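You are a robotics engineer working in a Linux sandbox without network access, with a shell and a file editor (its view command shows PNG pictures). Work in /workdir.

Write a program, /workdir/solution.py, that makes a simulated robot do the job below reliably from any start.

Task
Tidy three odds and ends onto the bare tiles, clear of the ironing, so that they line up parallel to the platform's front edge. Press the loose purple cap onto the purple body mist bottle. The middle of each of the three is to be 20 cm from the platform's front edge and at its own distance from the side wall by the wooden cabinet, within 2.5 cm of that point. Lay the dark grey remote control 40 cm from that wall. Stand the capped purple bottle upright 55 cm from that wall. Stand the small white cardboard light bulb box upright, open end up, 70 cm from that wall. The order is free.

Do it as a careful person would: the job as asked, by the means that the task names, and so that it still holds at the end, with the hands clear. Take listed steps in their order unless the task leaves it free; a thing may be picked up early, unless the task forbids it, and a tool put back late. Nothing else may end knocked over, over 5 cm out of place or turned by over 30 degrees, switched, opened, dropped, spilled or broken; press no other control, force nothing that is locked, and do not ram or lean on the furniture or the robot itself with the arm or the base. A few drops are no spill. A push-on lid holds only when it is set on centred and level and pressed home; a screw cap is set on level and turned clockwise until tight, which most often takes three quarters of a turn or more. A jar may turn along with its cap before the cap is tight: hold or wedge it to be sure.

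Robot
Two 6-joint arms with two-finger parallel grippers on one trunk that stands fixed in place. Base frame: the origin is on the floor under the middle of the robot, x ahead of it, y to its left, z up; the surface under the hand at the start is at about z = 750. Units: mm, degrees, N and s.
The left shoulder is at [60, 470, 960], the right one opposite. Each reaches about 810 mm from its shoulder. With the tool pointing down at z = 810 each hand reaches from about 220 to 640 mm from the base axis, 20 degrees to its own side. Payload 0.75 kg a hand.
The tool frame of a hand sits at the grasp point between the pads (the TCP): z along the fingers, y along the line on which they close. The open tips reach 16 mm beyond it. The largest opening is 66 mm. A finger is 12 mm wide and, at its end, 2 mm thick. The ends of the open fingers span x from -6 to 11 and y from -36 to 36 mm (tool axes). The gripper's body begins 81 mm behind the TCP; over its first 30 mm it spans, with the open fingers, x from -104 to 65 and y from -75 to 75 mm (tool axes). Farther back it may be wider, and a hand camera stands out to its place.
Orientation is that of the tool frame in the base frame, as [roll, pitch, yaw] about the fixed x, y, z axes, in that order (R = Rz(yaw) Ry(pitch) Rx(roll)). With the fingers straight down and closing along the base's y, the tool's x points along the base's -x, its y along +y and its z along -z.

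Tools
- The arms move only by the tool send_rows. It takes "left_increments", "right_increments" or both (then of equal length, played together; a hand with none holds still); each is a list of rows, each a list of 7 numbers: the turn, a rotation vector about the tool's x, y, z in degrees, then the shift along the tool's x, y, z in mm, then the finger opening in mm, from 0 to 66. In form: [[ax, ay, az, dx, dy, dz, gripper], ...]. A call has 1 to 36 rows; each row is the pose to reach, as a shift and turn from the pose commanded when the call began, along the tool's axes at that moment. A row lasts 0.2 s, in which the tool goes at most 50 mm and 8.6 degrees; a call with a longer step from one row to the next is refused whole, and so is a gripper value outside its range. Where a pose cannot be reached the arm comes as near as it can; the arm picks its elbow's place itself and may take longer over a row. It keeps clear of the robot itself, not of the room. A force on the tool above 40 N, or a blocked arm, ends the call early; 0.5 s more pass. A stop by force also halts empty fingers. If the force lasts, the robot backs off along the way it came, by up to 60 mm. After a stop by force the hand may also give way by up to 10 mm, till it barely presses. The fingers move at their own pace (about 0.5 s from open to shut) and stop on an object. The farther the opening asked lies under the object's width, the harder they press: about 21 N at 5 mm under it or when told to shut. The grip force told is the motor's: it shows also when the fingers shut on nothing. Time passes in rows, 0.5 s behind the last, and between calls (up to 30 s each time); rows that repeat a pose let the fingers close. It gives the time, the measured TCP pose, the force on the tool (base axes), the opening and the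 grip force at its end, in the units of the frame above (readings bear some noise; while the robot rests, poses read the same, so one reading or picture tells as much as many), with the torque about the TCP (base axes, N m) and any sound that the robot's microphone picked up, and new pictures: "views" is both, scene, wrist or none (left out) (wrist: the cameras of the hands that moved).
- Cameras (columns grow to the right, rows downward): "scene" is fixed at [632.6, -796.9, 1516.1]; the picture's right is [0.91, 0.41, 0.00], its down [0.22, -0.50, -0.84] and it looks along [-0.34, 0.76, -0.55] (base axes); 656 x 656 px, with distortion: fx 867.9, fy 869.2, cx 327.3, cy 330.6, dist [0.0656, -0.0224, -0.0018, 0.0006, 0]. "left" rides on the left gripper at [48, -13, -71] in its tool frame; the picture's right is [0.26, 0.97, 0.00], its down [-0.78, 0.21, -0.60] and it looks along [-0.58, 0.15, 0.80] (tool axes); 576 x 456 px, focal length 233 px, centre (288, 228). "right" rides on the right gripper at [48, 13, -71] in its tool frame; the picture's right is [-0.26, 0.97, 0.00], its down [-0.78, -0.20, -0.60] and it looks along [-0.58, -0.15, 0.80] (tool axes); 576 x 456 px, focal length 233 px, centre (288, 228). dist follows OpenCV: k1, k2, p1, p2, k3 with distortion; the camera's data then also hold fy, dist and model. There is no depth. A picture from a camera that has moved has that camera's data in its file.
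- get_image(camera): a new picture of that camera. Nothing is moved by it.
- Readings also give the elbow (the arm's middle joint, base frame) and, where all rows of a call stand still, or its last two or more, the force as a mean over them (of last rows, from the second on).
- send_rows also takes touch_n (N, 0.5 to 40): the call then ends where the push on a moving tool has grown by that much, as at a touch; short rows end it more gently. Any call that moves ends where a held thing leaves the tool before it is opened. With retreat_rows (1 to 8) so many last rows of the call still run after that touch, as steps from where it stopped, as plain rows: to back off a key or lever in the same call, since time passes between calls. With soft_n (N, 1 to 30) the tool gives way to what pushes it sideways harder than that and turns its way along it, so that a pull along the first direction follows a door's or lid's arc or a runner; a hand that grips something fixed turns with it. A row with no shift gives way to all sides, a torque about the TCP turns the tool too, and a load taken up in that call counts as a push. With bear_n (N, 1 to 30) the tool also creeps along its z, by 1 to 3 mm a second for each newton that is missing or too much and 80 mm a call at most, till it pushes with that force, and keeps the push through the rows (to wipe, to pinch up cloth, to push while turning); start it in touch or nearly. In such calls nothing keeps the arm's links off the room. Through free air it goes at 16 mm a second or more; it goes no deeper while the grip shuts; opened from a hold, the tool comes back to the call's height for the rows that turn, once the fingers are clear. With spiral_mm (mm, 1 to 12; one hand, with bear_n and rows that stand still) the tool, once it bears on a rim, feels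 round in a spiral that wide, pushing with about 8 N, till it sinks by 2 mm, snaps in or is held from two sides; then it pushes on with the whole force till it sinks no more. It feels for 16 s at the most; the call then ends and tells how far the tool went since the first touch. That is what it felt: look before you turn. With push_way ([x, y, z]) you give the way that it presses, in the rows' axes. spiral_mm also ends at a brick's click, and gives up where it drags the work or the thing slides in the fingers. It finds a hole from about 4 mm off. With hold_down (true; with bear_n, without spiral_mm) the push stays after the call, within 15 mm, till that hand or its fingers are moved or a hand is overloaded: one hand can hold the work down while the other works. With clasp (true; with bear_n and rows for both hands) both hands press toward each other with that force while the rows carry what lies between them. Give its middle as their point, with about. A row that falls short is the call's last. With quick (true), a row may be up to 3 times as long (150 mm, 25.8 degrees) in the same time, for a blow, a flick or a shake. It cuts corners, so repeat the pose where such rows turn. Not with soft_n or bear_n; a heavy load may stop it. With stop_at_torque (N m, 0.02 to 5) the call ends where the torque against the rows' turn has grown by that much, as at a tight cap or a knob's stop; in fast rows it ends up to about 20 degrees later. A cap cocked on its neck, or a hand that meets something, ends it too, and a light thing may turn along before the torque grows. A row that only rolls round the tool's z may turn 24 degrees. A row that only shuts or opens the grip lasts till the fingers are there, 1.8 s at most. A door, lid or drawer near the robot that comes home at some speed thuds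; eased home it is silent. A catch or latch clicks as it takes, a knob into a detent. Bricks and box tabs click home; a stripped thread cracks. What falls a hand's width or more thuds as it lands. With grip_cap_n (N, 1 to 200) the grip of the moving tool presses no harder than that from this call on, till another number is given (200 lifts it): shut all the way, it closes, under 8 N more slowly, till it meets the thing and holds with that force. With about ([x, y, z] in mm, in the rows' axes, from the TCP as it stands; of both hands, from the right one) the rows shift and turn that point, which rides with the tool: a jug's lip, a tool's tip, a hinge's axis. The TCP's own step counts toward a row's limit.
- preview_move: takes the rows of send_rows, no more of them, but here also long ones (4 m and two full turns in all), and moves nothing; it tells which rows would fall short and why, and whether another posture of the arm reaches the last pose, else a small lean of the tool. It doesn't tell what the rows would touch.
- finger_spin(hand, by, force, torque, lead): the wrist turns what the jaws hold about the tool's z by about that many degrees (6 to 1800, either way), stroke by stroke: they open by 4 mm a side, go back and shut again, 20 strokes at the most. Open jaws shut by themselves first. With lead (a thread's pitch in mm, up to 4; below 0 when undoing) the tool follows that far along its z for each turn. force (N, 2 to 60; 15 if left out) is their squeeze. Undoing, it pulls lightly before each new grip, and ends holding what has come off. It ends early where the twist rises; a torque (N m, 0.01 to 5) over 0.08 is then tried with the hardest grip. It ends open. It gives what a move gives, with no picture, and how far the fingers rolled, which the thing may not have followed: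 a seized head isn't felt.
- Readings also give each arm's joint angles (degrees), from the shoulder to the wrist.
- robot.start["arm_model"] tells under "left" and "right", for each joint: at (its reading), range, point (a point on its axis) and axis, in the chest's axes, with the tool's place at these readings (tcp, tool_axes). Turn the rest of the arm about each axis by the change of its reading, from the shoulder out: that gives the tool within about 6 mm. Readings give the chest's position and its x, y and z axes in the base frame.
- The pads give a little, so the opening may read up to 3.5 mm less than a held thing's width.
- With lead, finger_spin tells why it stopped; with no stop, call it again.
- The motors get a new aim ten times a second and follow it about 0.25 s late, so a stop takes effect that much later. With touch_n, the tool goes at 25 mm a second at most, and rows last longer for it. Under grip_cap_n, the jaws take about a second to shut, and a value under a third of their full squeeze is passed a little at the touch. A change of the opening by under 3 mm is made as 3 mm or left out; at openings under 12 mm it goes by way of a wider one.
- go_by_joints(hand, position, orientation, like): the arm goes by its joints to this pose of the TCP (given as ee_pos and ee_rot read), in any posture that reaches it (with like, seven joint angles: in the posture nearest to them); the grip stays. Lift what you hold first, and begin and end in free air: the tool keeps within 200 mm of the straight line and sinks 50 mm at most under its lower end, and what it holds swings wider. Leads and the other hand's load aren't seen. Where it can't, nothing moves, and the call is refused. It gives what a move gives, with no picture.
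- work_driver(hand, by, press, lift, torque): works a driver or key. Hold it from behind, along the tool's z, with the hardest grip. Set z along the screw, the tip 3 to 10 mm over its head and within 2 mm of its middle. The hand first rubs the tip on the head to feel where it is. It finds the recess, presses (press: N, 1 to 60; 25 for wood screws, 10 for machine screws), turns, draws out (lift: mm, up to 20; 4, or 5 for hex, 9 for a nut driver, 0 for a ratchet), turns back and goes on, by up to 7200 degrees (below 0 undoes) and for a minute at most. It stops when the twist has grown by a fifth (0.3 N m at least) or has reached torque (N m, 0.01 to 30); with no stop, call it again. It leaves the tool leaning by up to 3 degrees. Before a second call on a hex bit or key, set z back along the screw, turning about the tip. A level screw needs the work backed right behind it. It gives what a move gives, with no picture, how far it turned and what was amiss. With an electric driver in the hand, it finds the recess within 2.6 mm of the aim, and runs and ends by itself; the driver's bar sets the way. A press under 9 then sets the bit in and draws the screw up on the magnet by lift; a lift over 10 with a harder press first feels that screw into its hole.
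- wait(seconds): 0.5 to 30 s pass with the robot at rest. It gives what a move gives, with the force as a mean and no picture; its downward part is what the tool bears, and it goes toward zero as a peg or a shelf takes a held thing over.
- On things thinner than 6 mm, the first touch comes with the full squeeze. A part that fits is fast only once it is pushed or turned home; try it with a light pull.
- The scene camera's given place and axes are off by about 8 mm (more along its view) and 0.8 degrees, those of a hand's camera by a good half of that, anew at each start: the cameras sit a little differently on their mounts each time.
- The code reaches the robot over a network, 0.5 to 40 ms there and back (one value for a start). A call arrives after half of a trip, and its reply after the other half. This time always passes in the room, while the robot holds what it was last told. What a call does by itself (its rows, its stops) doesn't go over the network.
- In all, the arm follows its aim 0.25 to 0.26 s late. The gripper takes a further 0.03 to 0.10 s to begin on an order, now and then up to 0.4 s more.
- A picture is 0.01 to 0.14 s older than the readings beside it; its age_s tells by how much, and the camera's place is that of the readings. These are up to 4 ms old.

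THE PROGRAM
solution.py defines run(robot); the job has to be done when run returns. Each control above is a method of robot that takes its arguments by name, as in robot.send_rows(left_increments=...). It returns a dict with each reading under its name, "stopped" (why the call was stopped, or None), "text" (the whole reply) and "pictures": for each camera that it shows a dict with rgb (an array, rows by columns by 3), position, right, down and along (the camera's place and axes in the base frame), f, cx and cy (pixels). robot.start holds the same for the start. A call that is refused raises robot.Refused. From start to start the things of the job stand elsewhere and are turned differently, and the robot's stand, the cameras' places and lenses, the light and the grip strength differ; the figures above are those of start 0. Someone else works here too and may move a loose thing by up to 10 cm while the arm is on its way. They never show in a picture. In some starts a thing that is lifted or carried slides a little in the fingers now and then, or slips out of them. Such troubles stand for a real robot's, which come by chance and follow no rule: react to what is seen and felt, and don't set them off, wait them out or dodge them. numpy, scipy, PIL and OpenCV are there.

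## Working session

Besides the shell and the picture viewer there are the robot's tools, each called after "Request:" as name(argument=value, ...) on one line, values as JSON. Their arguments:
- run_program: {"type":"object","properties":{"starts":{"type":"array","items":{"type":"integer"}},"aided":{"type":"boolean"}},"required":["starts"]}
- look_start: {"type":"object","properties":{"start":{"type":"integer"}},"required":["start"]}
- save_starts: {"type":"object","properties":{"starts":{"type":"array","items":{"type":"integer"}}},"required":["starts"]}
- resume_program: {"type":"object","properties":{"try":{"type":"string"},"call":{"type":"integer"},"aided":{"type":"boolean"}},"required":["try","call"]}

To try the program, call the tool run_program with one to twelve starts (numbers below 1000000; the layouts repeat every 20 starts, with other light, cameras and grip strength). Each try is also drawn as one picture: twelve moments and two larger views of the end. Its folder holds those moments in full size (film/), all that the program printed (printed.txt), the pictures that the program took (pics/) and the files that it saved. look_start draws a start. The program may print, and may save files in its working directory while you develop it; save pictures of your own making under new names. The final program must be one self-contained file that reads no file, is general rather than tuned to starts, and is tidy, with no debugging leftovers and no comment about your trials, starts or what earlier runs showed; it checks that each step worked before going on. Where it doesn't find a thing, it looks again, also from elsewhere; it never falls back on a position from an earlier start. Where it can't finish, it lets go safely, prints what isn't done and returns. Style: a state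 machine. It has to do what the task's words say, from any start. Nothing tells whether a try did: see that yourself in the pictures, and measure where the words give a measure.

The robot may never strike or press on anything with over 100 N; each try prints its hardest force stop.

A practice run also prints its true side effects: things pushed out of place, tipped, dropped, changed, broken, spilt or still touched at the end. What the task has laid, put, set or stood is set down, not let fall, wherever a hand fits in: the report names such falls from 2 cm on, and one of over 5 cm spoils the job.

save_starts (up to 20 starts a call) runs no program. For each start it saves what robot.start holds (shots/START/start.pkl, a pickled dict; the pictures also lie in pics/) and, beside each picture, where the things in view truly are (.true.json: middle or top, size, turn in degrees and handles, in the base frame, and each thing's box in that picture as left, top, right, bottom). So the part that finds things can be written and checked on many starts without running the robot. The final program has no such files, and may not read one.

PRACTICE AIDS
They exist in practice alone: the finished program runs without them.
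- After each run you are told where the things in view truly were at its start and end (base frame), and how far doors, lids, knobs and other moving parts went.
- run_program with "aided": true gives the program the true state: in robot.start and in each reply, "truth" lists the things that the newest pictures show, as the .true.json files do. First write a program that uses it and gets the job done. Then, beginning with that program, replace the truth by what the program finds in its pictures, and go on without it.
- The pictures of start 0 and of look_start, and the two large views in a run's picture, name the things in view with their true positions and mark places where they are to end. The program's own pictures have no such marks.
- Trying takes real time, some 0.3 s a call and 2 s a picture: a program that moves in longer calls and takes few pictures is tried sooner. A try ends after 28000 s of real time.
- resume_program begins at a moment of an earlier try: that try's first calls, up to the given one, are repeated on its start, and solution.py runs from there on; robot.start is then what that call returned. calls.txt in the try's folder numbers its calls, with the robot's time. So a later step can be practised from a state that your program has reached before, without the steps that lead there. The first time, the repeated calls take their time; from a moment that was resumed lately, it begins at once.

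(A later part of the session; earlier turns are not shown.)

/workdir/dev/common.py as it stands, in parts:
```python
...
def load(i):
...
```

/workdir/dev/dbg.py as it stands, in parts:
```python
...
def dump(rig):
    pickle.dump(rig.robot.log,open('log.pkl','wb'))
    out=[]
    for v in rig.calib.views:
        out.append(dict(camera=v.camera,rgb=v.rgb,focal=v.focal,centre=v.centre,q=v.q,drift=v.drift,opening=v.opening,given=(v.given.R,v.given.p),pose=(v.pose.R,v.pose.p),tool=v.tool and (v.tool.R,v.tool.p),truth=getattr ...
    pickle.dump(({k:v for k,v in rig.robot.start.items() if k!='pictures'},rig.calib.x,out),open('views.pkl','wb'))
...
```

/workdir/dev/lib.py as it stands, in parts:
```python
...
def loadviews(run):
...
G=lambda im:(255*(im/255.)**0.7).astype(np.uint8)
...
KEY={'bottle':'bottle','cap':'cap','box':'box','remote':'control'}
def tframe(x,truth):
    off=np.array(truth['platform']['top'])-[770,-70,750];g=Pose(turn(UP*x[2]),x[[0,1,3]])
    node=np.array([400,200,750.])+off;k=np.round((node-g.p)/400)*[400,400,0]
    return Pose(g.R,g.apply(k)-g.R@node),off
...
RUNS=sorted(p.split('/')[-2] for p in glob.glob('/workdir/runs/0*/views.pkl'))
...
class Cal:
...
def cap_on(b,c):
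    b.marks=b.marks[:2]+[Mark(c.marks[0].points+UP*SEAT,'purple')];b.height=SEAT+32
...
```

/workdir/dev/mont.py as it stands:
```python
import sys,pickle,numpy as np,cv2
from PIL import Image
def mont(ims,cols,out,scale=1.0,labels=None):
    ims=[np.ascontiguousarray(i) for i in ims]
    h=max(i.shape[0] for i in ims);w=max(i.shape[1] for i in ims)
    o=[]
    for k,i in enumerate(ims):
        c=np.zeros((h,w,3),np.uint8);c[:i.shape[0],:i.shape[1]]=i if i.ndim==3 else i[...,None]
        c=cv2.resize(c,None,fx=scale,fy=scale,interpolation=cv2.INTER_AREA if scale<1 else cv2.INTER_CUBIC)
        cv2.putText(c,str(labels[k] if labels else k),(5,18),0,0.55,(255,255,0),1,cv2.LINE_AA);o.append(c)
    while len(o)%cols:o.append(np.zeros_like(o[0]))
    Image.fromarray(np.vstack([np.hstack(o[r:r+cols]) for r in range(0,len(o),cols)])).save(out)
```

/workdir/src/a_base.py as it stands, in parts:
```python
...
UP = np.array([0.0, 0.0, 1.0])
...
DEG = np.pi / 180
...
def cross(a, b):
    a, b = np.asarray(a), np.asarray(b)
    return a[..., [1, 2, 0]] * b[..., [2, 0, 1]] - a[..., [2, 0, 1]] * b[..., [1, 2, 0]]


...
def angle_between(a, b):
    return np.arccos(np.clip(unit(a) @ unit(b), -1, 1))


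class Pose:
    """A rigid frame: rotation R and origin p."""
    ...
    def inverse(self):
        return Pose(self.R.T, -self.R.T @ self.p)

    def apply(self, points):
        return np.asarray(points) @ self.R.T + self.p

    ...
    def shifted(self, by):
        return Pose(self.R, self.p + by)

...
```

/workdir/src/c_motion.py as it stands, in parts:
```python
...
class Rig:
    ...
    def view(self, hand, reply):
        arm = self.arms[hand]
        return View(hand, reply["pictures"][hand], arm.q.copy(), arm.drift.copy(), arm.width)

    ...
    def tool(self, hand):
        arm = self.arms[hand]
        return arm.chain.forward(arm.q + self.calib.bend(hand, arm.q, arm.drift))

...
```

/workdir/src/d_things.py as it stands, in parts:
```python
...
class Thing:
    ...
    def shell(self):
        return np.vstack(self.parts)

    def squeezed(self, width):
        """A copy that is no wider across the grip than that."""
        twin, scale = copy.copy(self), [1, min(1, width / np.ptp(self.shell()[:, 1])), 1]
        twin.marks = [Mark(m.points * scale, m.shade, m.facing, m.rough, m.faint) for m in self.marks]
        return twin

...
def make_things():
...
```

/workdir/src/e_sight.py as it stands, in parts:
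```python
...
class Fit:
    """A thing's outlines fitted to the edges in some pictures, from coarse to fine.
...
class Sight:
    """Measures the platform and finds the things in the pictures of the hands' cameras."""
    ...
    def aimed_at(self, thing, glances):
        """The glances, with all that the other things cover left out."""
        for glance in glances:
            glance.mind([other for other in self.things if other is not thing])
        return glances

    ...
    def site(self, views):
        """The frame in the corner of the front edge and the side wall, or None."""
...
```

Request:
run_program(starts=[124,125,126,127,128,129,130,131,132,133,134,135])

```text
start 124: the program ran to its end; ended at 247 s after 197 calls; force stops 0; side effects: none; picture: runs/023_start124/film.png
truly, at the start (base frame, mm): body mist bottle middle [510.0, -113.0, 818.0], turned -108.0 degrees; remote control middle [342.0, 243.0, 759.0], turned -70.0 degrees; tiled platform top [820.0, -120.0, 750.0], turned -90.0 degrees; light bulb box middle [347.0, -225.0, 809.0], turned 59.0 degrees; body mist cap middle [370.0, -100.0, 766.0], turned -90.0 degrees; grey trousers middle [494.0, -893.0, 764.0], its own corners (two of the hem, then the upper outer ends) [[272.0, -1160.0, 752.0], [468.0, -1322.0, 756.0], [704.0, -952.0, 756.0], [832.0, -676.0, 757.0]], the middle of its top edge [784.0, -846.0, 752.0], 54% lying open
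truly, at the end (base frame, mm): body mist bottle middle [456.0, 83.0, 818.0], turned -49.0 degrees; remote control middle [459.0, 231.0, 759.0], turned -180.0 degrees; tiled platform top [820.0, -120.0, 750.0], turned -90.0 degrees; light bulb box middle [460.0, -70.0, 809.0], turned 90.0 degrees; pink eraser middle [350.0, -330.0, 755.0], turned -90.0 degrees; body mist cap middle [456.0, 83.0, 883.0], turned -75.0 degrees
All done.

start 125: the program ran to its end; ended at 247 s after 194 calls; force stops 0; side effects: none; picture: runs/023_start125/film.png
truly, at the start (base frame, mm): body mist bottle middle [319.0, 88.0, 818.0], turned -137.0 degrees; remote control middle [274.0, 343.0, 759.0], turned -70.0 degrees; tiled platform top [770.0, -20.0, 750.0], turned -90.0 degrees; light bulb box middle [408.0, -188.0, 809.0], turned -19.0 degrees; body mist cap middle [320.0, 0.0, 766.0], turned -90.0 degrees; pink eraser middle [300.0, -230.0, 755.0], turned -90.0 degrees
truly, at the end (base frame, mm): body mist bottle middle [410.0, 183.0, 818.0], turned -124.0 degrees; remote control middle [411.0, 334.0, 759.0], turned 0.0 degrees; light bulb box middle [410.0, 35.0, 809.0], turned 0.0 degrees; body mist cap middle [410.0, 183.0, 883.0], turned -72.0 degrees; pink eraser middle [300.0, -230.0, 755.0], turned -90.0 degrees
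All done.

start 126: the program ran to its end; ended at 247 s after 196 calls; force stops 0; side effects: none; picture: runs/023_start126/film.png
truly, at the start (base frame, mm): body mist bottle middle [478.0, 130.0, 819.0], turned -123.0 degrees; remote control middle [313.0, 401.0, 759.0], turned -70.0 degrees; tiled platform top [770.0, -20.0, 750.0], turned -90.0 degrees; light bulb box middle [405.0, -4.0, 809.0], turned -131.0 degrees; body mist cap middle [320.0, 0.0, 766.0], turned -90.0 degrees; pink eraser middle [300.0, -230.0, 755.0], turned -90.0 degrees
truly, at the end (base frame, mm): body mist bottle middle [411.0, 178.0, 818.0], turned -127.0 degrees; remote control middle [410.0, 336.0, 759.0], turned 180.0 degrees; light bulb box middle [409.0, 34.0, 809.0], turned -90.0 degrees; body mist cap middle [411.0, 178.0, 883.0], turned -90.0 degrees; pink eraser middle [300.0, -230.0, 755.0], turned -90.0 degrees
carry: the bottle has slid in the fingers
All done.

start 127: the program ran to its end; ended at 295 s after 238 calls; force stops 0; side effects: none; picture: runs/023_start127/film.png
truly, at the start (base frame, mm): body mist bottle middle [491.0, 31.0, 818.0], turned -36.0 degrees; remote control middle [455.0, 456.0, 759.0], turned -70.0 degrees; tiled platform top [820.0, -20.0, 750.0], turned -90.0 degrees; light bulb box middle [461.0, -58.0, 809.0], turned -66.0 degrees; body mist cap middle [370.0, 0.0, 766.0], turned -90.0 degrees; pink eraser middle [350.0, -230.0, 755.0], turned -90.0 degrees
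truly, at the end (base frame, mm): body mist bottle middle [459.0, 184.0, 818.0], turned -33.0 degrees; remote control middle [459.0, 335.0, 759.0], turned 180.0 degrees; light bulb box middle [459.0, 33.0, 809.0], turned 0.0 degrees; body mist cap middle [459.0, 184.0, 883.0], turned -84.0 degrees; pink eraser middle [350.0, -230.0, 755.0], turned -90.0 degrees
carry: the bottle has slid in the fingers
All done.

start 128: the program ran to its end; ended at 271 s after 218 calls; force stops 0; side effects: none; picture: runs/023_start128/film.png
truly, at the start (base frame, mm): body mist bottle middle [411.0, 79.0, 818.0], turned -43.0 degrees; remote control middle [409.0, 323.0, 759.0], turned -70.0 degrees; tiled platform top [820.0, -120.0, 750.0], turned -90.0 degrees; light bulb box middle [324.0, -229.0, 809.0], turned 145.0 degrees; body mist cap middle [370.0, -100.0, 766.0], turned -90.0 degrees; pink eraser middle [350.0, -330.0, 755.0], turned -90.0 degrees
truly, at the end (base frame, mm): body mist bottle middle [457.0, 84.0, 818.0], turned -42.0 degrees; remote control middle [458.0, 233.0, 759.0], turned -180.0 degrees; light bulb box middle [457.0, -69.0, 809.0], turned 180.0 degrees; pink eraser middle [350.0, -330.0, 755.0], turned -90.0 degrees; body mist cap middle [457.0, 84.0, 883.0], turned -76.0 degrees
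approach: the box is not where it was
All done.

start 129: the program ran to its end; ended at 248 s after 197 calls; force stops 0; side effects: none; picture: runs/023_start129/film.png
truly, at the start (base frame, mm): body mist bottle middle [374.0, 128.0, 818.0], turned -152.0 degrees; remote control middle [279.0, 363.0, 759.0], turned -70.0 degrees; tiled platform top [770.0, -20.0, 750.0], turned -90.0 degrees; light bulb box middle [302.0, -156.0, 809.0], turned 125.0 degrees; body mist cap middle [320.0, 0.0, 766.0], turned -90.0 degrees; pink eraser middle [300.0, -230.0, 755.0], turned -90.0 degrees
truly, at the end (base frame, mm): body mist bottle middle [411.0, 183.0, 818.0], turned -151.0 degrees; remote control middle [413.0, 330.0, 759.0], turned 0.0 degrees; tiled platform top [770.0, -20.0, 750.0], turned -90.0 degrees; light bulb box middle [411.0, 32.0, 809.0], turned 179.0 degrees; body mist cap middle [411.0, 183.0, 883.0], turned -60.0 degrees; pink eraser middle [300.0, -230.0, 755.0], turned -90.0 degrees
All done.

start 130: the program ran to its end; ended at 250 s after 202 calls; force stops 0; side effects: none; picture: runs/023_start130/film.png
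truly, at the start (base frame, mm): body mist bottle middle [386.0, -84.0, 818.0], turned -141.0 degrees; remote control middle [342.0, 359.0, 759.0], turned -70.0 degrees; tiled platform top [770.0, -120.0, 750.0], turned -90.0 degrees; light bulb box middle [368.0, -199.0, 809.0], turned 72.0 degrees; body mist cap middle [320.0, -100.0, 766.0], turned -90.0 degrees; pink eraser middle [300.0, -330.0, 755.0], turned -90.0 degrees
truly, at the end (base frame, mm): body mist bottle middle [410.0, 81.0, 818.0], turned -141.0 degrees; remote control middle [410.0, 230.0, 759.0], turned -180.0 degrees; light bulb box middle [409.0, -69.0, 809.0], turned 91.0 degrees; pink eraser middle [300.0, -330.0, 755.0], turned -90.0 degrees; body mist cap middle [410.0, 81.0, 883.0], turned -75.0 degrees
All done.

start 131: the program ran to its end; ended at 252 s after 201 calls; force stops 0; side effects: none; picture: runs/023_start131/film.png
truly, at the start (base frame, mm): body mist bottle middle [395.0, 2.0, 818.0], turned 40.0 degrees; remote control middle [357.0, 390.0, 759.0], turned -70.0 degrees; tiled platform top [770.0, -120.0, 750.0], turned -90.0 degrees; light bulb box middle [273.0, -229.0, 809.0], turned 67.0 degrees; body mist cap middle [320.0, -100.0, 766.0], turned -90.0 degrees; pink eraser middle [300.0, -330.0, 755.0], turned -90.0 degrees
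truly, at the end (base frame, mm): body mist bottle middle [412.0, 78.0, 818.0], turned 39.0 degrees; remote control middle [410.0, 231.0, 759.0], turned 180.0 degrees; tiled platform top [770.0, -120.0, 750.0], turned -90.0 degrees; light bulb box middle [410.0, -70.0, 809.0], turned 90.0 degrees; pink eraser middle [300.0, -330.0, 755.0], turned -90.0 degrees; body mist cap middle [412.0, 78.0, 883.0], turned -45.0 degrees
All done.

start 132: the program ran to its end; ended at 275 s after 213 calls; force stops 0; side effects: none; picture: runs/023_start132/film.png
truly, at the start (base frame, mm): body mist bottle middle [343.0, 26.0, 818.0], turned 66.0 degrees; remote control middle [375.0, 408.0, 759.0], turned -70.0 degrees; tiled platform top [770.0, -120.0, 750.0], turned -90.0 degrees; light bulb box middle [347.0, -234.0, 809.0], turned 111.0 degrees; body mist cap middle [320.0, -100.0, 766.0], turned -90.0 degrees; pink eraser middle [300.0, -330.0, 755.0], turned -90.0 degrees
truly, at the end (base frame, mm): body mist bottle middle [409.0, 82.0, 818.0], turned 67.0 degrees; remote control middle [408.0, 231.0, 759.0], turned 180.0 degrees; light bulb box middle [408.0, -70.0, 809.0], turned 180.0 degrees; pink eraser middle [300.0, -330.0, 755.0], turned -90.0 degrees; body mist cap middle [409.0, 82.0, 883.0], turned -60.0 degrees
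approach: the remote is not where it was
All done.

start 133: the program ran to its end; ended at 249 s after 203 calls; force stops 0; side effects: none; picture: runs/023_start133/film.png
truly, at the start (base frame, mm): body mist bottle middle [447.0, 69.0, 818.0], turned 103.0 degrees; remote control middle [336.0, 540.0, 759.0], turned -70.0 degrees; tiled platform top [770.0, -20.0, 750.0], turned -90.0 degrees; light bulb box middle [410.0, -175.0, 809.0], turned -114.0 degrees; body mist cap middle [320.0, 0.0, 766.0], turned -90.0 degrees; pink eraser middle [300.0, -230.0, 755.0], turned -90.0 degrees
truly, at the end (base frame, mm): body mist bottle middle [411.0, 183.0, 818.0], turned 103.0 degrees; remote control middle [409.0, 334.0, 759.0], turned 180.0 degrees; tiled platform top [770.0, -20.0, 750.0], turned -90.0 degrees; light bulb box middle [410.0, 35.0, 809.0], turned -90.0 degrees; body mist cap middle [411.0, 183.0, 883.0], turned -74.0 degrees; pink eraser middle [300.0, -230.0, 755.0], turned -90.0 degrees
All done.

start 134: the program ran to its end; ended at 249 s after 205 calls; force stops 0; side effects: none; picture: runs/023_start134/film.png
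truly, at the start (base frame, mm): body mist bottle middle [485.0, -24.0, 818.0], turned -27.0 degrees; remote control middle [443.0, 337.0, 759.0], turned -70.0 degrees; tiled platform top [820.0, -70.0, 750.0], turned -90.0 degrees; light bulb box middle [478.0, -131.0, 809.0], turned -7.0 degrees; body mist cap middle [370.0, -50.0, 766.0], turned -90.0 degrees; pink eraser middle [350.0, -280.0, 755.0], turned -90.0 degrees
truly, at the end (base frame, mm): body mist bottle middle [458.0, 132.0, 818.0], turned -27.0 degrees; remote control middle [459.0, 283.0, 759.0], turned 180.0 degrees; light bulb box middle [459.0, -14.0, 809.0], turned 0.0 degrees; body mist cap middle [458.0, 132.0, 883.0], turned -96.0 degrees; pink eraser middle [350.0, -280.0, 755.0], turned -90.0 degrees
All done.

start 135: the program ran to its end; ended at 237 s after 195 calls; force stops 0; side effects: none; picture: runs/023_start135/film.png
truly, at the start (base frame, mm): body mist bottle middle [438.0, 176.0, 818.0], turned 77.0 degrees; remote control middle [327.0, 520.0, 759.0], turned -70.0 degrees; tiled platform top [770.0, -20.0, 750.0], turned -90.0 degrees; light bulb box middle [401.0, -114.0, 809.0], turned -23.0 degrees; body mist cap middle [320.0, 0.0, 766.0], turned -90.0 degrees; pink eraser middle [300.0, -230.0, 755.0], turned -90.0 degrees
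truly, at the end (base frame, mm): body mist bottle middle [410.0, 186.0, 818.0], turned 77.0 degrees; remote control middle [411.0, 331.0, 759.0], turned 0.0 degrees; tiled platform top [770.0, -20.0, 750.0], turned -90.0 degrees; light bulb box middle [410.0, 37.0, 809.0], turned 0.0 degrees; body mist cap middle [410.0, 186.0, 883.0], turned -91.0 degrees; pink eraser middle [300.0, -230.0, 755.0], turned -90.0 degrees
All done.
```

View /workdir/runs/023_start126/film.png

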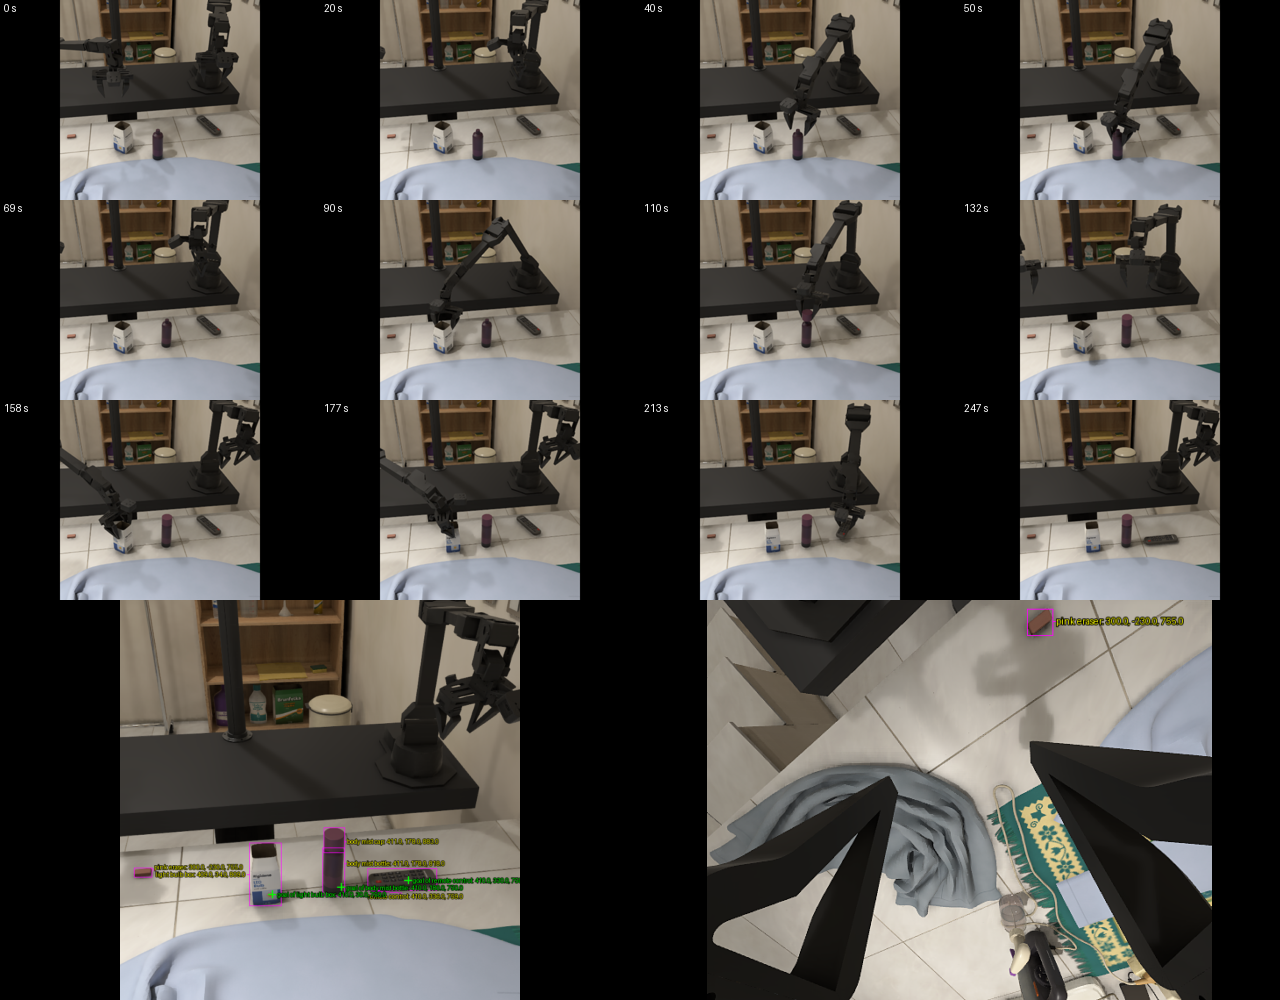

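```bash
cd /workdir; cp solution.py keep/v2.py; md5sum solution.py runs/023_start126/solution.py
```

```text
be4941ec9eb99f648c831c84d511b7dc  solution.py
be4941ec9eb99f648c831c84d511b7dc  runs/023_start126/solution.py
```

Request:
run_program(starts=[136,137,138,139,140,141,142,143,157,161,163,166])

```text
start 136: the program ran to its end; ended at 262 s after 201 calls; force stops 0; side effects: none; picture: runs/024_start136/film.png
truly, at the start (base frame, mm): body mist bottle middle [370.0, 59.0, 818.0], turned -121.0 degrees; remote control middle [280.0, 432.0, 759.0], turned -70.0 degrees; tiled platform top [770.0, -70.0, 750.0], turned -90.0 degrees; light bulb box middle [419.0, -275.0, 809.0], turned 86.0 degrees; body mist cap middle [320.0, -50.0, 766.0], turned -90.0 degrees; pink eraser middle [300.0, -280.0, 755.0], turned -90.0 degrees
truly, at the end (base frame, mm): body mist bottle middle [411.0, 131.0, 818.0], turned -121.0 degrees; remote control middle [411.0, 280.0, 759.0], turned 0.0 degrees; light bulb box middle [412.0, -18.0, 809.0], turned 180.0 degrees; body mist cap middle [411.0, 131.0, 883.0], turned -74.0 degrees; pink eraser middle [300.0, -280.0, 755.0], turned -90.0 degrees
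All done.

start 137: the program ran to its end; ended at 251 s after 197 calls; force stops 0; side effects: none; picture: runs/024_start137/film.png
truly, at the start (base frame, mm): body mist bottle middle [478.0, 203.0, 819.0], turned -161.0 degrees; remote control middle [377.0, 442.0, 759.0], turned -70.0 degrees; tiled platform top [770.0, -20.0, 750.0], turned -90.0 degrees; light bulb box middle [430.0, -210.0, 809.0], turned 60.0 degrees; body mist cap middle [320.0, 0.0, 766.0], turned -90.0 degrees; pink eraser middle [300.0, -230.0, 755.0], turned -90.0 degrees
truly, at the end (base frame, mm): body mist bottle middle [406.0, 188.0, 818.0], turned -162.0 degrees; remote control middle [412.0, 330.0, 759.0], turned 0.0 degrees; light bulb box middle [412.0, 33.0, 809.0], turned 90.0 degrees; body mist cap middle [406.0, 188.0, 883.0], turned -75.0 degrees; pink eraser middle [300.0, -230.0, 755.0], turned -90.0 degrees
All done.

start 138: the program ran to its end; ended at 249 s after 196 calls; force stops 0; side effects: none; picture: runs/024_start138/film.png
truly, at the start (base frame, mm): body mist bottle middle [432.0, 14.0, 818.0], turned -34.0 degrees; remote control middle [391.0, 380.0, 759.0], turned -70.0 degrees; tiled platform top [820.0, -70.0, 750.0], turned -90.0 degrees; light bulb box middle [359.0, -179.0, 809.0], turned 131.0 degrees; body mist cap middle [370.0, -50.0, 766.0], turned -90.0 degrees; pink eraser middle [350.0, -280.0, 755.0], turned -90.0 degrees
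truly, at the end (base frame, mm): body mist bottle middle [459.0, 133.0, 818.0], turned -35.0 degrees; remote control middle [458.0, 287.0, 759.0], turned 180.0 degrees; light bulb box middle [460.0, -17.0, 809.0], turned 180.0 degrees; body mist cap middle [459.0, 133.0, 883.0], turned -60.0 degrees; pink eraser middle [350.0, -280.0, 755.0], turned -90.0 degrees
All done.

start 139: the program ran to its end; ended at 261 s after 204 calls; force stops 0; side effects: none; picture: runs/024_start139/film.png
truly, at the start (base frame, mm): body mist bottle middle [433.0, 8.0, 818.0], turned 17.0 degrees; remote control middle [328.0, 422.0, 759.0], turned -70.0 degrees; tiled platform top [770.0, -20.0, 750.0], turned -90.0 degrees; light bulb box middle [306.0, -139.0, 809.0], turned 14.0 degrees; body mist cap middle [320.0, 0.0, 766.0], turned -90.0 degrees; pink eraser middle [300.0, -230.0, 755.0], turned -90.0 degrees
truly, at the end (base frame, mm): body mist bottle middle [405.0, 191.0, 818.0], turned 17.0 degrees; remote control middle [408.0, 334.0, 759.0], turned 0.0 degrees; tiled platform top [770.0, -20.0, 750.0], turned -90.0 degrees; light bulb box middle [409.0, 40.0, 809.0], turned 1.0 degrees; body mist cap middle [405.0, 191.0, 883.0], turned -45.0 degrees; pink eraser middle [300.0, -230.0, 755.0], turned -90.0 degrees
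All done.

start 140: the program ran to its end; ended at 258 s after 199 calls; force stops 0; side effects: none; picture: runs/024_start140/film.png
truly, at the start (base frame, mm): body mist bottle middle [432.0, 27.0, 818.0], turned 69.0 degrees; remote control middle [374.0, 424.0, 759.0], turned -70.0 degrees; tiled platform top [770.0, -70.0, 750.0], turned -90.0 degrees; light bulb box middle [262.0, -140.0, 809.0], turned 170.0 degrees; body mist cap middle [320.0, -50.0, 766.0], turned -90.0 degrees; pink eraser middle [300.0, -280.0, 755.0], turned -90.0 degrees
truly, at the end (base frame, mm): body mist bottle middle [410.0, 129.0, 818.0], turned 69.0 degrees; remote control middle [409.0, 283.0, 759.0], turned -180.0 degrees; light bulb box middle [410.0, -18.0, 809.0], turned -180.0 degrees; body mist cap middle [410.0, 129.0, 883.0], turned -45.0 degrees; pink eraser middle [300.0, -280.0, 755.0], turned -90.0 degrees
All done.

start 141: the program ran to its end; ended at 263 s after 198 calls; force stops 0; side effects: none; picture: runs/024_start141/film.png
truly, at the start (base frame, mm): body mist bottle middle [480.0, 33.0, 819.0], turned -4.0 degrees; remote control middle [310.0, 486.0, 759.0], turned -70.0 degrees; tiled platform top [770.0, -70.0, 750.0], turned -90.0 degrees; light bulb box middle [285.0, -168.0, 809.0], turned -167.0 degrees; body mist cap middle [320.0, -50.0, 766.0], turned -90.0 degrees; pink eraser middle [300.0, -280.0, 755.0], turned -90.0 degrees
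truly, at the end (base frame, mm): body mist bottle middle [405.0, 138.0, 818.0], turned -4.0 degrees; remote control middle [411.0, 281.0, 759.0], turned 0.0 degrees; light bulb box middle [410.0, -19.0, 809.0], turned 180.0 degrees; body mist cap middle [405.0, 138.0, 883.0], turned -45.0 degrees; pink eraser middle [300.0, -280.0, 755.0], turned -90.0 degrees
All done.

start 142: the program ran to its end; ended at 256 s after 197 calls; force stops 0; side effects: none; picture: runs/024_start142/film.png
truly, at the start (base frame, mm): body mist bottle middle [495.0, -59.0, 818.0], turned 131.0 degrees; remote control middle [397.0, 292.0, 759.0], turned -70.0 degrees; tiled platform top [820.0, -120.0, 750.0], turned -90.0 degrees; light bulb box middle [365.0, -240.0, 809.0], turned 1.0 degrees; body mist cap middle [370.0, -100.0, 766.0], turned -90.0 degrees; pink eraser middle [350.0, -330.0, 755.0], turned -90.0 degrees
truly, at the end (base frame, mm): body mist bottle middle [459.0, 82.0, 818.0], turned 131.0 degrees; remote control middle [458.0, 232.0, 759.0], turned -180.0 degrees; tiled platform top [820.0, -120.0, 750.0], turned -90.0 degrees; light bulb box middle [458.0, -69.0, 809.0], turned 1.0 degrees; pink eraser middle [350.0, -330.0, 755.0], turned -90.0 degrees; body mist cap middle [459.0, 82.0, 883.0], turned -89.0 degrees
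truly, parts that move: work light rocker turns from -7 (shut) to 7 (open) degrees: 7 at the start, 7 to 7 on the way, 7 at the end
All done.

start 143: the program ran to its end; ended at 254 s after 199 calls; force stops 0; side effects: none; picture: runs/024_start143/film.png
truly, at the start (base frame, mm): body mist bottle middle [480.0, 34.0, 819.0], turned -122.0 degrees; remote control middle [320.0, 485.0, 759.0], turned -70.0 degrees; tiled platform top [770.0, -70.0, 750.0], turned -90.0 degrees; light bulb box middle [366.0, -140.0, 809.0], turned 144.0 degrees; body mist cap middle [320.0, -50.0, 766.0], turned -90.0 degrees; pink eraser middle [300.0, -280.0, 755.0], turned -90.0 degrees
truly, at the end (base frame, mm): body mist bottle middle [408.0, 134.0, 818.0], turned -123.0 degrees; remote control middle [408.0, 285.0, 759.0], turned 180.0 degrees; tiled platform top [770.0, -70.0, 750.0], turned -90.0 degrees; light bulb box middle [409.0, -18.0, 809.0], turned 180.0 degrees; body mist cap middle [408.0, 134.0, 883.0], turned -91.0 degrees; pink eraser middle [300.0, -280.0, 755.0], turned -90.0 degrees
All done.

start 157: the program ran to its end; ended at 252 s after 193 calls; force stops 0; side effects: none; picture: runs/024_start157/film.png
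truly, at the start (base frame, mm): body mist bottle middle [478.0, 203.0, 819.0], turned -161.0 degrees; remote control middle [377.0, 442.0, 759.0], turned -70.0 degrees; tiled platform top [770.0, -20.0, 750.0], turned -90.0 degrees; light bulb box middle [430.0, -210.0, 809.0], turned 60.0 degrees; body mist cap middle [320.0, 0.0, 766.0], turned -90.0 degrees; pink eraser middle [300.0, -230.0, 755.0], turned -90.0 degrees
truly, at the end (base frame, mm): body mist bottle middle [403.0, 185.0, 818.0], turned -162.0 degrees; remote control middle [411.0, 333.0, 759.0], turned 180.0 degrees; light bulb box middle [413.0, 33.0, 809.0], turned 90.0 degrees; body mist cap middle [403.0, 185.0, 883.0], turned -74.0 degrees; pink eraser middle [300.0, -230.0, 755.0], turned -90.0 degrees
All done.

start 161: the program ran to its end; ended at 277 s after 214 calls; force stops 0; side effects: none; picture: runs/024_start161/film.png
truly, at the start (base frame, mm): body mist bottle middle [480.0, 33.0, 819.0], turned -4.0 degrees; remote control middle [310.0, 486.0, 759.0], turned -70.0 degrees; tiled platform top [770.0, -70.0, 750.0], turned -90.0 degrees; light bulb box middle [285.0, -168.0, 809.0], turned -167.0 degrees; body mist cap middle [320.0, -50.0, 766.0], turned -90.0 degrees; pink eraser middle [300.0, -280.0, 755.0], turned -90.0 degrees
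truly, at the end (base frame, mm): body mist bottle middle [410.0, 131.0, 818.0], turned -4.0 degrees; remote control middle [410.0, 285.0, 759.0], turned 180.0 degrees; tiled platform top [770.0, -70.0, 750.0], turned -90.0 degrees; light bulb box middle [410.0, -17.0, 809.0], turned -91.0 degrees; body mist cap middle [410.0, 131.0, 883.0], turned -45.0 degrees; pink eraser middle [300.0, -280.0, 755.0], turned -90.0 degrees
approach: the box is not where it was
All done.

start 163: the program ran to its end; ended at 249 s after 197 calls; force stops 0; side effects: none; picture: runs/024_start163/film.png
truly, at the start (base frame, mm): body mist bottle middle [480.0, 34.0, 819.0], turned -122.0 degrees; remote control middle [320.0, 485.0, 759.0], turned -70.0 degrees; tiled platform top [770.0, -70.0, 750.0], turned -90.0 degrees; light bulb box middle [366.0, -140.0, 809.0], turned 144.0 degrees; body mist cap middle [320.0, -50.0, 766.0], turned -90.0 degrees; pink eraser middle [300.0, -280.0, 755.0], turned -90.0 degrees
truly, at the end (base frame, mm): body mist bottle middle [402.0, 141.0, 818.0], turned -123.0 degrees; remote control middle [411.0, 283.0, 759.0], turned 0.0 degrees; light bulb box middle [410.0, -17.0, 809.0], turned 180.0 degrees; body mist cap middle [402.0, 141.0, 883.0], turned -91.0 degrees; pink eraser middle [300.0, -280.0, 755.0], turned -90.0 degrees
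All done.

start 166: the program ran to its end; ended at 253 s after 196 calls; force stops 0; side effects: none; picture: runs/024_start166/film.png
truly, at the start (base frame, mm): body mist bottle middle [478.0, 130.0, 819.0], turned -123.0 degrees; remote control middle [313.0, 401.0, 759.0], turned -70.0 degrees; tiled platform top [770.0, -20.0, 750.0], turned -90.0 degrees; light bulb box middle [405.0, -4.0, 809.0], turned -131.0 degrees; body mist cap middle [320.0, 0.0, 766.0], turned -90.0 degrees; pink eraser middle [300.0, -230.0, 755.0], turned -90.0 degrees
truly, at the end (base frame, mm): body mist bottle middle [404.0, 189.0, 818.0], turned -123.0 degrees; remote control middle [411.0, 332.0, 759.0], turned 0.0 degrees; light bulb box middle [407.0, 34.0, 809.0], turned -180.0 degrees; body mist cap middle [404.0, 189.0, 883.0], turned -90.0 degrees; pink eraser middle [300.0, -230.0, 755.0], turned -90.0 degrees
All done.
```

```bash
cd /workdir/dev; export OMP_NUM_THREADS=1; ls ../runs | grep -E "start(201|203|206|21|23|26|1|3|46)$" | tr '\n' ' '; cat > t3.py <<'E'
from lib import *
for run in sys.argv[1:]:
    st,x,V=loadviews(run);print(run);n=0
    for i,v in enumerate(V):
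        if i<14 or not v.job: continue
        if v.job['thing']=='bottle' or (v.tag=='look' and V[i-1].tag!='look' and n<2):
            n+=v.tag=='look'
            t=v.truth['bottle'];W=tframe(x,v.truth)[0];p=v.job['poses']['bottle'];p=p and Pose(*p)
            g=v.job['grasp'];held=v.tool@Pose(*g).inverse() if g and v.job['holding'] else p
            print(i,v.tag[:5],'true',W.apply(t['centre']),'tilt',t['tilt'],'fresh' if 'bottle' in v.fresh else '','| est',held.apply(UP*68),held.R[:2,2]/DEG,'tool',v.tool.p,round(np.arcsin(v.tool.R[:,2]@cross(v.tool.R[:,1],UP))/DEG,1))
E
python t3.py $(ls ../runs | grep -E "^0(1[89]|2[01])_start(201|203|206)$")
```

```text
006_start1 011_start3 012_start3 015_start21 015_start23 015_start26 016_start46 018_start201 018_start203 019_start206 018_start201
14 appro true [476.7  29.  818.6] tilt 3 fresh | est [476.1  30.2 818.9] [-3.2  0.4] tool [450.6  48.  927.1] 17.2
15 appro true [476.7  29.  818.6] tilt 3 fresh | est [474.5  30.6 818.1] [-0.5 -0.1] tool [474.1  30.3 914.3] 15.6
16 appro true [476.7  29.  818.6] tilt 3 fresh | est [474.4  30.7 818.4] [-0.8 -0.2] tool [473.5  28.5 835. ] 15.6
17 grip true [475.7  29.  818.6] tilt 3 fresh | est [475.3  29.4 812.8] [-0.9 -0.2] tool [473.9  30.4 829.6] 15.5
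18 grip true [473.7  31.  840.6] tilt 2 fresh | est [473.7  30.8 840.8] [-2.7  0.3] tool [471.5  32.7 851.5] 15.0
19 carry true [408.4 127.5 842.6] tilt 0 fresh | est [408.1 127.7 843.2] [-0.5  0. ] tool [406.5 129.4 854. ] 13.3
20 set_d true [407.4 128.5 817.6] tilt 0 fresh | est [407.4 128.2 817.9] [-0.3  0.3] tool [405.9 129.9 828.6] 13.4
21 look true [407.4 128.5 817.6] tilt 0 fresh | est [407.3 129.  818.3] [-0.2  0.2] tool [ 380.6  299.8 1093.5] -4.9
32 look true [407.4 128.5 817.6] tilt 0 fresh | est [406.9 129.2 818.1] [-0.2  0.3] tool [ 378.9  300.  1090.7] -4.8
018_start203
14 appro true [482.   29.2 818.8] tilt 3 fresh | est [482.9  29.7 818.8] [-3.1  0.5] tool [457.8  49.5 926.1] 17.0
15 appro true [482.   29.2 818.8] tilt 3 fresh | est [481.9  29.3 818. ] [-0.8 -0.3] tool [480.4  32.2 913.1] 14.7
16 appro true [482.   29.2 818.8] tilt 3 fresh | est [482.2  28.8 818.3] [-1.1 -0.3] tool [481.5  29.5 834.2] 15.4
17 grip true [482.   30.2 818.8] tilt 3 fresh | est [481.4  30.6 813.6] [-0.9 -0.7] tool [480.5  31.  830.4] 15.1
18 grip true [482.   29.2 838.8] tilt 3 fresh | est [484.2  27.5 837.6] [-4.2  1.8] tool [480.5  31.  849.9] 14.8
19 carry true [407.8 131.8 843.8] tilt 3 fresh | est [410.4 129.8 843.5] [-0.1  0.2] tool [407.3 133.2 856.2] 10.4
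20 set_d true [409.8 130.8 818.8] tilt 3 fresh | est [412.8 128.2 818.4] [-0.2  0.4] tool [409.6 131.7 831.1] 10.3
21 look true [407.8 132.8 817.8] tilt 0 fresh | est [413.6 127.3 818.1] [-0.1  0.5] tool [ 378.6  301.8 1094.4] -4.8
33 look true [407.8 132.8 817.8] tilt 0 fresh | est [408.6 133.  817.8] [0.  0.4] tool [ 378.1  301.9 1091. ] -5.0
019_start206
14 appro true [475.1 126.5 819.7] tilt 3 fresh | est [474.5 127.4 818.6] [-3.3  0.2] tool [448.9 147.7 928.1] 16.8
15 appro true [475.1 126.5 819.7] tilt 3 fresh | est [473.4 127.6 818.6] [-1.4 -0.6] tool [474.8 127.4 915.7] 16.0
16 appro true [475.1 126.5 819.7] tilt 3 fresh | est [473.1 127.9 819.1] [-1.8 -0.5] tool [472.8 127.5 835.3] 16.0
17 grip true [474.1 126.5 819.7] tilt 3 fresh | est [473.4 127.1 818.2] [-1.8 -0.5] tool [472.2 127.6 834.3] 15.9
18 grip true [473.1 127.5 823.7] tilt 3 fresh | est [471.4 128.2 840.8] [-1.8 -1.1] tool [469.6 129.3 855.8] 15.3
19 put_b true [473.1 127.5 823.7] tilt 3 fresh | est [475.1 125.3 824.4] [-5.6  2.8] tool [469.9 129.3 856. ] 15.3
20 put_b true [475.1 127.5 820.7] tilt 3 fresh | est [477.1 124.5 821.4] [-0.7  0.7] tool [474.6 127.3 853.5] 10.3
21 look true [470.1 131.5 819.7] tilt 2 fresh | est [476.4 125.2 821.3] [-0.7  0.6] tool [ 380.8  300.6 1094.3] -4.9
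27 appro true [470.1 131.5 819.7] tilt 2 fresh | est [470.2 132.4 818.8] [-2.6  0.1] tool [445.4 151.7 929.7] 16.0
28 appro true [470.1 131.5 819.7] tilt 2 fresh | est [469.8 132.5 818.4] [-1.8 -0.2] tool [470.2 130.4 912.8] 16.1
29 appro true [470.1 131.5 819.7] tilt 2 fresh | est [469.6 132.9 818.7] [-2.  -0.2] tool [469.4 132.1 835.4] 16.2
30 grip true [470.1 131.5 819.7] tilt 3 fresh | est [470.2 131.8 817.3] [-2.2 -0. ] tool [469.3 132.1 833.6] 16.5
31 grip true [468.1 133.5 839.7] tilt 2 fresh | est [468.4 133.5 839.7] [-2.  -0.5] tool [467.1 134.2 854.1] 15.9
32 carry true [407.4 181.9 845.7] tilt 0 fresh | est [407.7 180.7 845.8] [-0.4  0.2] tool [407.  181.5 859.7] 15.1
33 set_d true [408.3 180.9 818.7] tilt 0 fresh | est [408.3 180.2 819.1] [-0.3  0.3] tool [408.  180.9 832.7] 14.9
34 look true [409.3 179.8 818.7] tilt 0 fresh | est [408.1 180.5 819. ] [-0.2  0.3] tool [ 381.2  300.  1091.3] -5.1
```

```bash
cd /workdir/dev; export OMP_NUM_THREADS=1; cat > t4.py <<'E'
from lib import *
from multiprocessing import Pool
def variant(s,thing,view,grasp,mode):
    glances = s.aimed_at(thing, s.glances([view]));shape = thing.squeezed(view.opening + 1.4)
    def fit(pose, slide, swing): return Fit(shape, pose, glances, view.tool, [slide, 0.5, slide, 0.5 * DEG, swing * DEG, 0.5 * DEG])
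    pose = view.tool @ grasp.inverse();room = pose.apply(thing.shell())[:, 2].min() - s.calib.floor
    kept = fit(pose, 1, 0.5);drops=np.arange(0, np.clip(room + 5, 1, 30), 7)
    best=lambda sw:max((fit(pose.shifted(-UP * drop), 5, sw) for drop in drops),key=lambda fit: fit.merit)
    if mode[0]=='one':
        slid=best(mode[1]);r=slid if slid.merit>kept.merit+12 else kept
    else:
        r=kept
        for sw,m in ((0.5,12),(6,mode[1])):
            f=best(sw)
            if f.merit>r.merit+m: r=f
    return r.pose.inverse()@view.tool
MODES=[('one',6),('one',2),('one',1),('two',12),('two',25)]
def one(run):
    R=[];st,x,V=loadviews(run)
    if not V[-1].job or 'poses' not in V[-1].job or not V[-1].truth: return R
    T=make_things();s=Sight(Cal(x),T);s.site(V[:14]);capped=False;N={t.name:t for t in T};G={}
    for i,v in enumerate(V):
        if not v.job or not v.job['holding']: G={};continue
        if v.job['capped'] and not capped: capped=True;cap_on(T[0],T[1])
        t=N[v.job['thing']]
        for o in T: o.pose=v.job['poses'][o.name] and Pose(*v.job['poses'][o.name])
        for m in MODES:
            G[m]=variant(s,t,v,G.get(m) or Pose(*v.job['grasp']),m)
            if KEY[t.name] in v.fresh:
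                tr=v.truth[KEY[t.name]];W=tframe(x,v.truth)[0];p=v.tool@G[m].inverse();e=p.apply(UP*{'bottle':68,'box':59}.get(t.name,t.height/2))-W.apply(tr['centre']);ac=v.tool.R[:,1]
                R.append((run,i,t.name,m,cross(ac,UP)@e,ac@e,e[2],angle_between(p.R[:,2],UP)/DEG-tr['tilt'],tr['tilt']))
    return R
if __name__=='__main__':
    cv2.setNumThreads(1)
    R=sum(Pool(2).map(one,[r for r in RUNS if r[:3] in sys.argv[1:]],1),[]);pickle.dump(R,open('../tmp/t4.pkl','wb'));np.set_printoptions(precision=2)
    for n in KEY:
        for m in MODES:
            a=np.array([r[4:8] for r in R if r[2]==n and r[3]==m and r[8]<30]);print(n,m,len(a),'mean',a.mean(0),'sd',a.std(0),'max',np.abs(a).max(0))
E
time python t4.py 016 018 019
```

```text
bottle ('one', 6) 75 mean [0.6  0.04 0.12 0.19] sd [1.22 0.43 0.53 1.16] max [4.68 0.97 2.09 3.8 ]
bottle ('one', 2) 75 mean [0.46 0.04 0.13 0.2 ] sd [1.02 0.42 0.52 1.02] max [4.84 0.97 2.09 3.59]
bottle ('one', 1) 75 mean [0.23 0.06 0.13 0.06] sd [0.79 0.42 0.54 0.66] max [5.   0.97 2.09 3.04]
bottle ('two', 12) 75 mean [0.51 0.05 0.09 0.1 ] sd [1.13 0.42 0.48 1.02] max [4.67 0.97 1.19 3.78]
bottle ('two', 25) 75 mean [0.49 0.06 0.07 0.08] sd [1.15 0.43 0.48 1.01] max [4.67 0.97 1.19 3.78]
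cap ('one', 6) 115 mean [ 0.22  0.23  0.12 -0.59] sd [0.81 0.53 0.51 3.42] max [ 3.62  1.41  1.76 25.87]
cap ('one', 2) 115 mean [ 0.23  0.23  0.1  -0.57] sd [0.85 0.53 0.54 3.44] max [ 3.62  1.41  1.78 25.87]
cap ('one', 1) 115 mean [ 0.22  0.23  0.12 -0.59] sd [0.81 0.53 0.51 3.42] max [ 3.62  1.41  1.76 25.87]
cap ('two', 12) 115 mean [ 0.22  0.23  0.12 -0.59] sd [0.81 0.53 0.51 3.42] max [ 3.62  1.41  1.76 25.87]
cap ('two', 25) 115 mean [ 0.22  0.23  0.12 -0.59] sd [0.81 0.53 0.51 3.42] max [ 3.62  1.41  1.76 25.87]
box ('one', 6) 59 mean [0.53 0.3  0.6  0.17] sd [0.77 0.49 0.86 1.16] max [2.31 1.28 3.31 4.89]
box ('one', 2) 59 mean [0.64 0.31 0.66 0.25] sd [0.77 0.48 0.82 0.48] max [2.31 1.28 2.19 1.17]
box ('one', 1) 59 mean [0.63 0.32 0.63 0.22] sd [0.77 0.48 0.85 0.46] max [2.31 1.28 2.19 1.17]
box ('two', 12) 59 mean [0.55 0.3  0.67 0.17] sd [0.78 0.49 0.78 1.16] max [2.31 1.28 3.31 4.89]
box ('two', 25) 59 mean [0.65 0.31 0.7  0.21] sd [0.78 0.48 0.76 0.46] max [2.31 1.28 2.19 1.17]
remote ('one', 6) 45 mean [ 1.45  0.42 -1.01  0.1 ] sd [0.64 0.42 0.52 0.5 ] max [2.58 1.36 2.22 0.95]
remote ('one', 2) 45 mean [ 1.45  0.42 -1.01  0.1 ] sd [0.64 0.42 0.52 0.5 ] max [2.58 1.36 2.22 0.95]
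remote ('one', 1) 45 mean [ 1.45  0.42 -1.01  0.1 ] sd [0.64 0.42 0.52 0.5 ] max [2.58 1.36 2.22 0.95]
remote ('two', 12) 45 mean [ 1.45  0.42 -1.01  0.1 ] sd [0.64 0.42 0.52 0.5 ] max [2.58 1.36 2.22 0.95]
remote ('two', 25) 45 mean [ 1.45  0.42 -1.01  0.1 ] sd [0.64 0.42 0.52 0.5 ] max [2.58 1.36 2.22 0.95]
real	2m13.274s
user	4m5.705s
sys	0m2.348s
```

```bash
cd /workdir/dev; python - <<'E'
import pickle,numpy as np
R=pickle.load(open('../tmp/t4.pkl','rb'))
D={}
for r in R: D.setdefault(r[:3],{})[r[3]]=r[4:]
for k,d in D.items():
    a,b=d[('one',6)],d[('one',1)]
    if max(abs(a[0]),abs(b[0]))>2.6 or max(abs(a[3]),abs(b[3]))>1.8 or a[4]>3: print(k,'tilt',a[4],'| 6:',np.round(a[:4],1),'| 1:',np.round(b[:4],1))
E
```

```text
('016_start40', 20, 'bottle') tilt 0 | 6: [ 4.7 -0.7 -0.7  3.8] | 1: [ 5.  -0.8 -1.2  3. ]
('018_start200', 18, 'bottle') tilt 0 | 6: [ 3.3 -0.1  0.2  3.5] | 1: [ 1.6 -0.   0.1  1.6]
('018_start200', 19, 'bottle') tilt 0 | 6: [ 3.4 -0.2  0.4  3.6] | 1: [ 1.6 -0.1  0.4  1.8]
('018_start202', 68, 'box') tilt 0 | 6: [-0.6 -0.9  3.3  3.1] | 1: [-0.9 -0.7  1.   0.4]
('018_start203', 17, 'bottle') tilt 3 | 6: [ 3.4 -0.4 -0.7  1.8] | 1: [ 0.6 -0.3 -0.7 -0.4]
('018_start203', 18, 'bottle') tilt 3 | 6: [ 3.1  0.4 -1.2  1.9] | 1: [ 0.1  0.4 -1.2 -0.3]
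('018_start203', 19, 'bottle') tilt 3 | 6: [ 3.4  0.4 -0.3 -2.5] | 1: [ 0.1  0.4  0.1 -0.6]
('018_start203', 20, 'bottle') tilt 3 | 6: [ 4.1  0.2 -0.4 -2.6] | 1: [ 0.8  0.3 -0.1 -0.4]
('018_start203', 48, 'cap') tilt 26 | 6: [ -3.6   0.5  -1.8 -25.8] | 1: [ -3.6   0.5  -1.8 -25.8]
('018_start203', 49, 'cap') tilt 26 | 6: [ -3.5   0.5  -1.5 -25.9] | 1: [ -3.5   0.5  -1.5 -25.9]
('019_start206', 18, 'bottle') tilt 3 | 6: [ 2.8 -0.3  0.4  3.2] | 1: [-1.7 -0.1  0.4 -0.3]
('019_start206', 19, 'bottle') tilt 3 | 6: [ 3.  -0.1  0.6  3.2] | 1: [-1.1  0.2  0.6 -0.1]
('019_start206', 20, 'bottle') tilt 3 | 6: [ 3.4 -0.6  0.7 -2.1] | 1: [-0.2 -0.4  1.  -0.1]
('019_start207', 33, 'cap') tilt 49 | 6: [ 0.7 -0.1  0.1 -0.1] | 1: [ 0.7 -0.1  0.1 -0.1]
('019_start207', 34, 'cap') tilt 87 | 6: [ 0.4 -0.8 -1.   1.3] | 1: [-1.2 -0.5 -2.9  1.7]
('019_start207', 35, 'cap') tilt 87 | 6: [-0.5 -0.1 -1.4  1.5] | 1: [-1.   0.2 -2.3  1.9]
('019_start207', 70, 'box') tilt 0 | 6: [-0.8 -0.2  0.8  4.5] | 1: [ 0.7 -0.   1.7  0.3]
('019_start207', 71, 'box') tilt 5 | 6: [-0.4 -0.1  0.5 -4.9] | 1: [ 1.7  0.1  2.  -0.2]
('019_start207', 72, 'box') tilt 4 | 6: [-0.5  0.4  0.5 -3.8] | 1: [2.1 0.8 2.2 1.2]
('019_start208', 42, 'cap') tilt 54 | 6: [-0.2  0.2  1.1  0.7] | 1: [-0.2  0.2  1.1  0.7]
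('019_start208', 43, 'cap') tilt 90 | 6: [-1.3 -0.   0.8  0. ] | 1: [-1.3 -0.   0.8  0. ]
('019_start208', 44, 'cap') tilt 90 | 6: [-0.9  0.2  0.8  0. ] | 1: [-0.9  0.2  0.8  0. ]
('019_start208', 54, 'cap') tilt 91 | 6: [ 0.4 -0.7 -0.7 -1.2] | 1: [ 0.4 -0.7 -0.7 -1.2]
('019_start208', 55, 'cap') tilt 91 | 6: [ 0.3  0.2  0.  -0.9] | 1: [ 0.3  0.2  0.  -0.9]
('019_start208', 56, 'cap') tilt 91 | 6: [ 0.5 -0.6  0.2 -0.9] | 1: [ 0.5 -0.6  0.2 -0.9]
('019_start208', 57, 'cap') tilt 65 | 6: [ 0.2 -0.4  0.2 -1.4] | 1: [ 0.2 -0.4  0.2 -1.4]
('019_start208', 58, 'cap') tilt 34 | 6: [-0.1 -0.8  0.9 -1.2] | 1: [-0.1 -0.8  0.9 -1.2]
('019_start209', 32, 'cap') tilt 66 | 6: [-1.2 -1.7  1.5 -1.6] | 1: [-1.4 -1.8  0.4 -6.1]
('019_start209', 33, 'cap') tilt 63 | 6: [-0.9 -0.7  1.8 -3. ] | 1: [-1.1 -0.9  0.7 -6.9]
('019_start209', 34, 'cap') tilt 86 | 6: [-2.9  0.4  2.3  3.9] | 1: [-2.   0.4  0.9 -3.2]
('019_start209', 35, 'cap') tilt 86 | 6: [-3.2  0.4  2.6  4.6] | 1: [-2.3  0.3  1.2 -2.5]
('019_start209', 45, 'cap') tilt 91 | 6: [ 0.1  0.1  0.7 -0.7] | 1: [ 0.1  0.1  0.7 -0.7]
('019_start209', 46, 'cap') tilt 91 | 6: [-0.4  0.3  2.  -0.6] | 1: [-0.4  0.3  2.  -0.6]
('019_start209', 47, 'cap') tilt 91 | 6: [-0.2  1.6  0.3 -1. ] | 1: [-0.2  1.6  0.3 -1. ]
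('019_start209', 48, 'cap') tilt 49 | 6: [ 0.8  0.6  0.6 -1. ] | 1: [ 0.8  0.6  0.6 -1. ]
('019_start209', 52, 'cap') tilt 91 | 6: [-0.3  0.1  2.3 -1.6] | 1: [-0.3  0.1  2.3 -1.6]
('019_start209', 62, 'cap') tilt 90 | 6: [-0.3 -0.   0.6  0.4] | 1: [-0.3 -0.   0.6  0.4]
('019_start209', 63, 'cap') tilt 90 | 6: [0.7 0.3 1.  0.6] | 1: [0.7 0.3 1.  0.6]
('019_start209', 64, 'cap') tilt 89 | 6: [1.  1.6 0.7 0.8] | 1: [1.  1.6 0.7 0.8]
('019_start209', 65, 'cap') tilt 50 | 6: [ 0.4  0.8  0.9 -1.9] | 1: [ 0.4  0.8  0.9 -1.9]
('019_start209', 66, 'cap') tilt 3 | 6: [-0.3 -0.7  0.2 -2.5] | 1: [-0.3 -0.7  0.2 -2.5]
('019_start209', 67, 'cap') tilt 3 | 6: [-0.5 -0.9  0.1 -2.5] | 1: [-0.5 -0.9  0.1 -2.5]
('019_start209', 68, 'cap') tilt 3 | 6: [-0.4 -0.7  0.2 -2.8] | 1: [-0.4 -0.7  0.2 -2.8]
```

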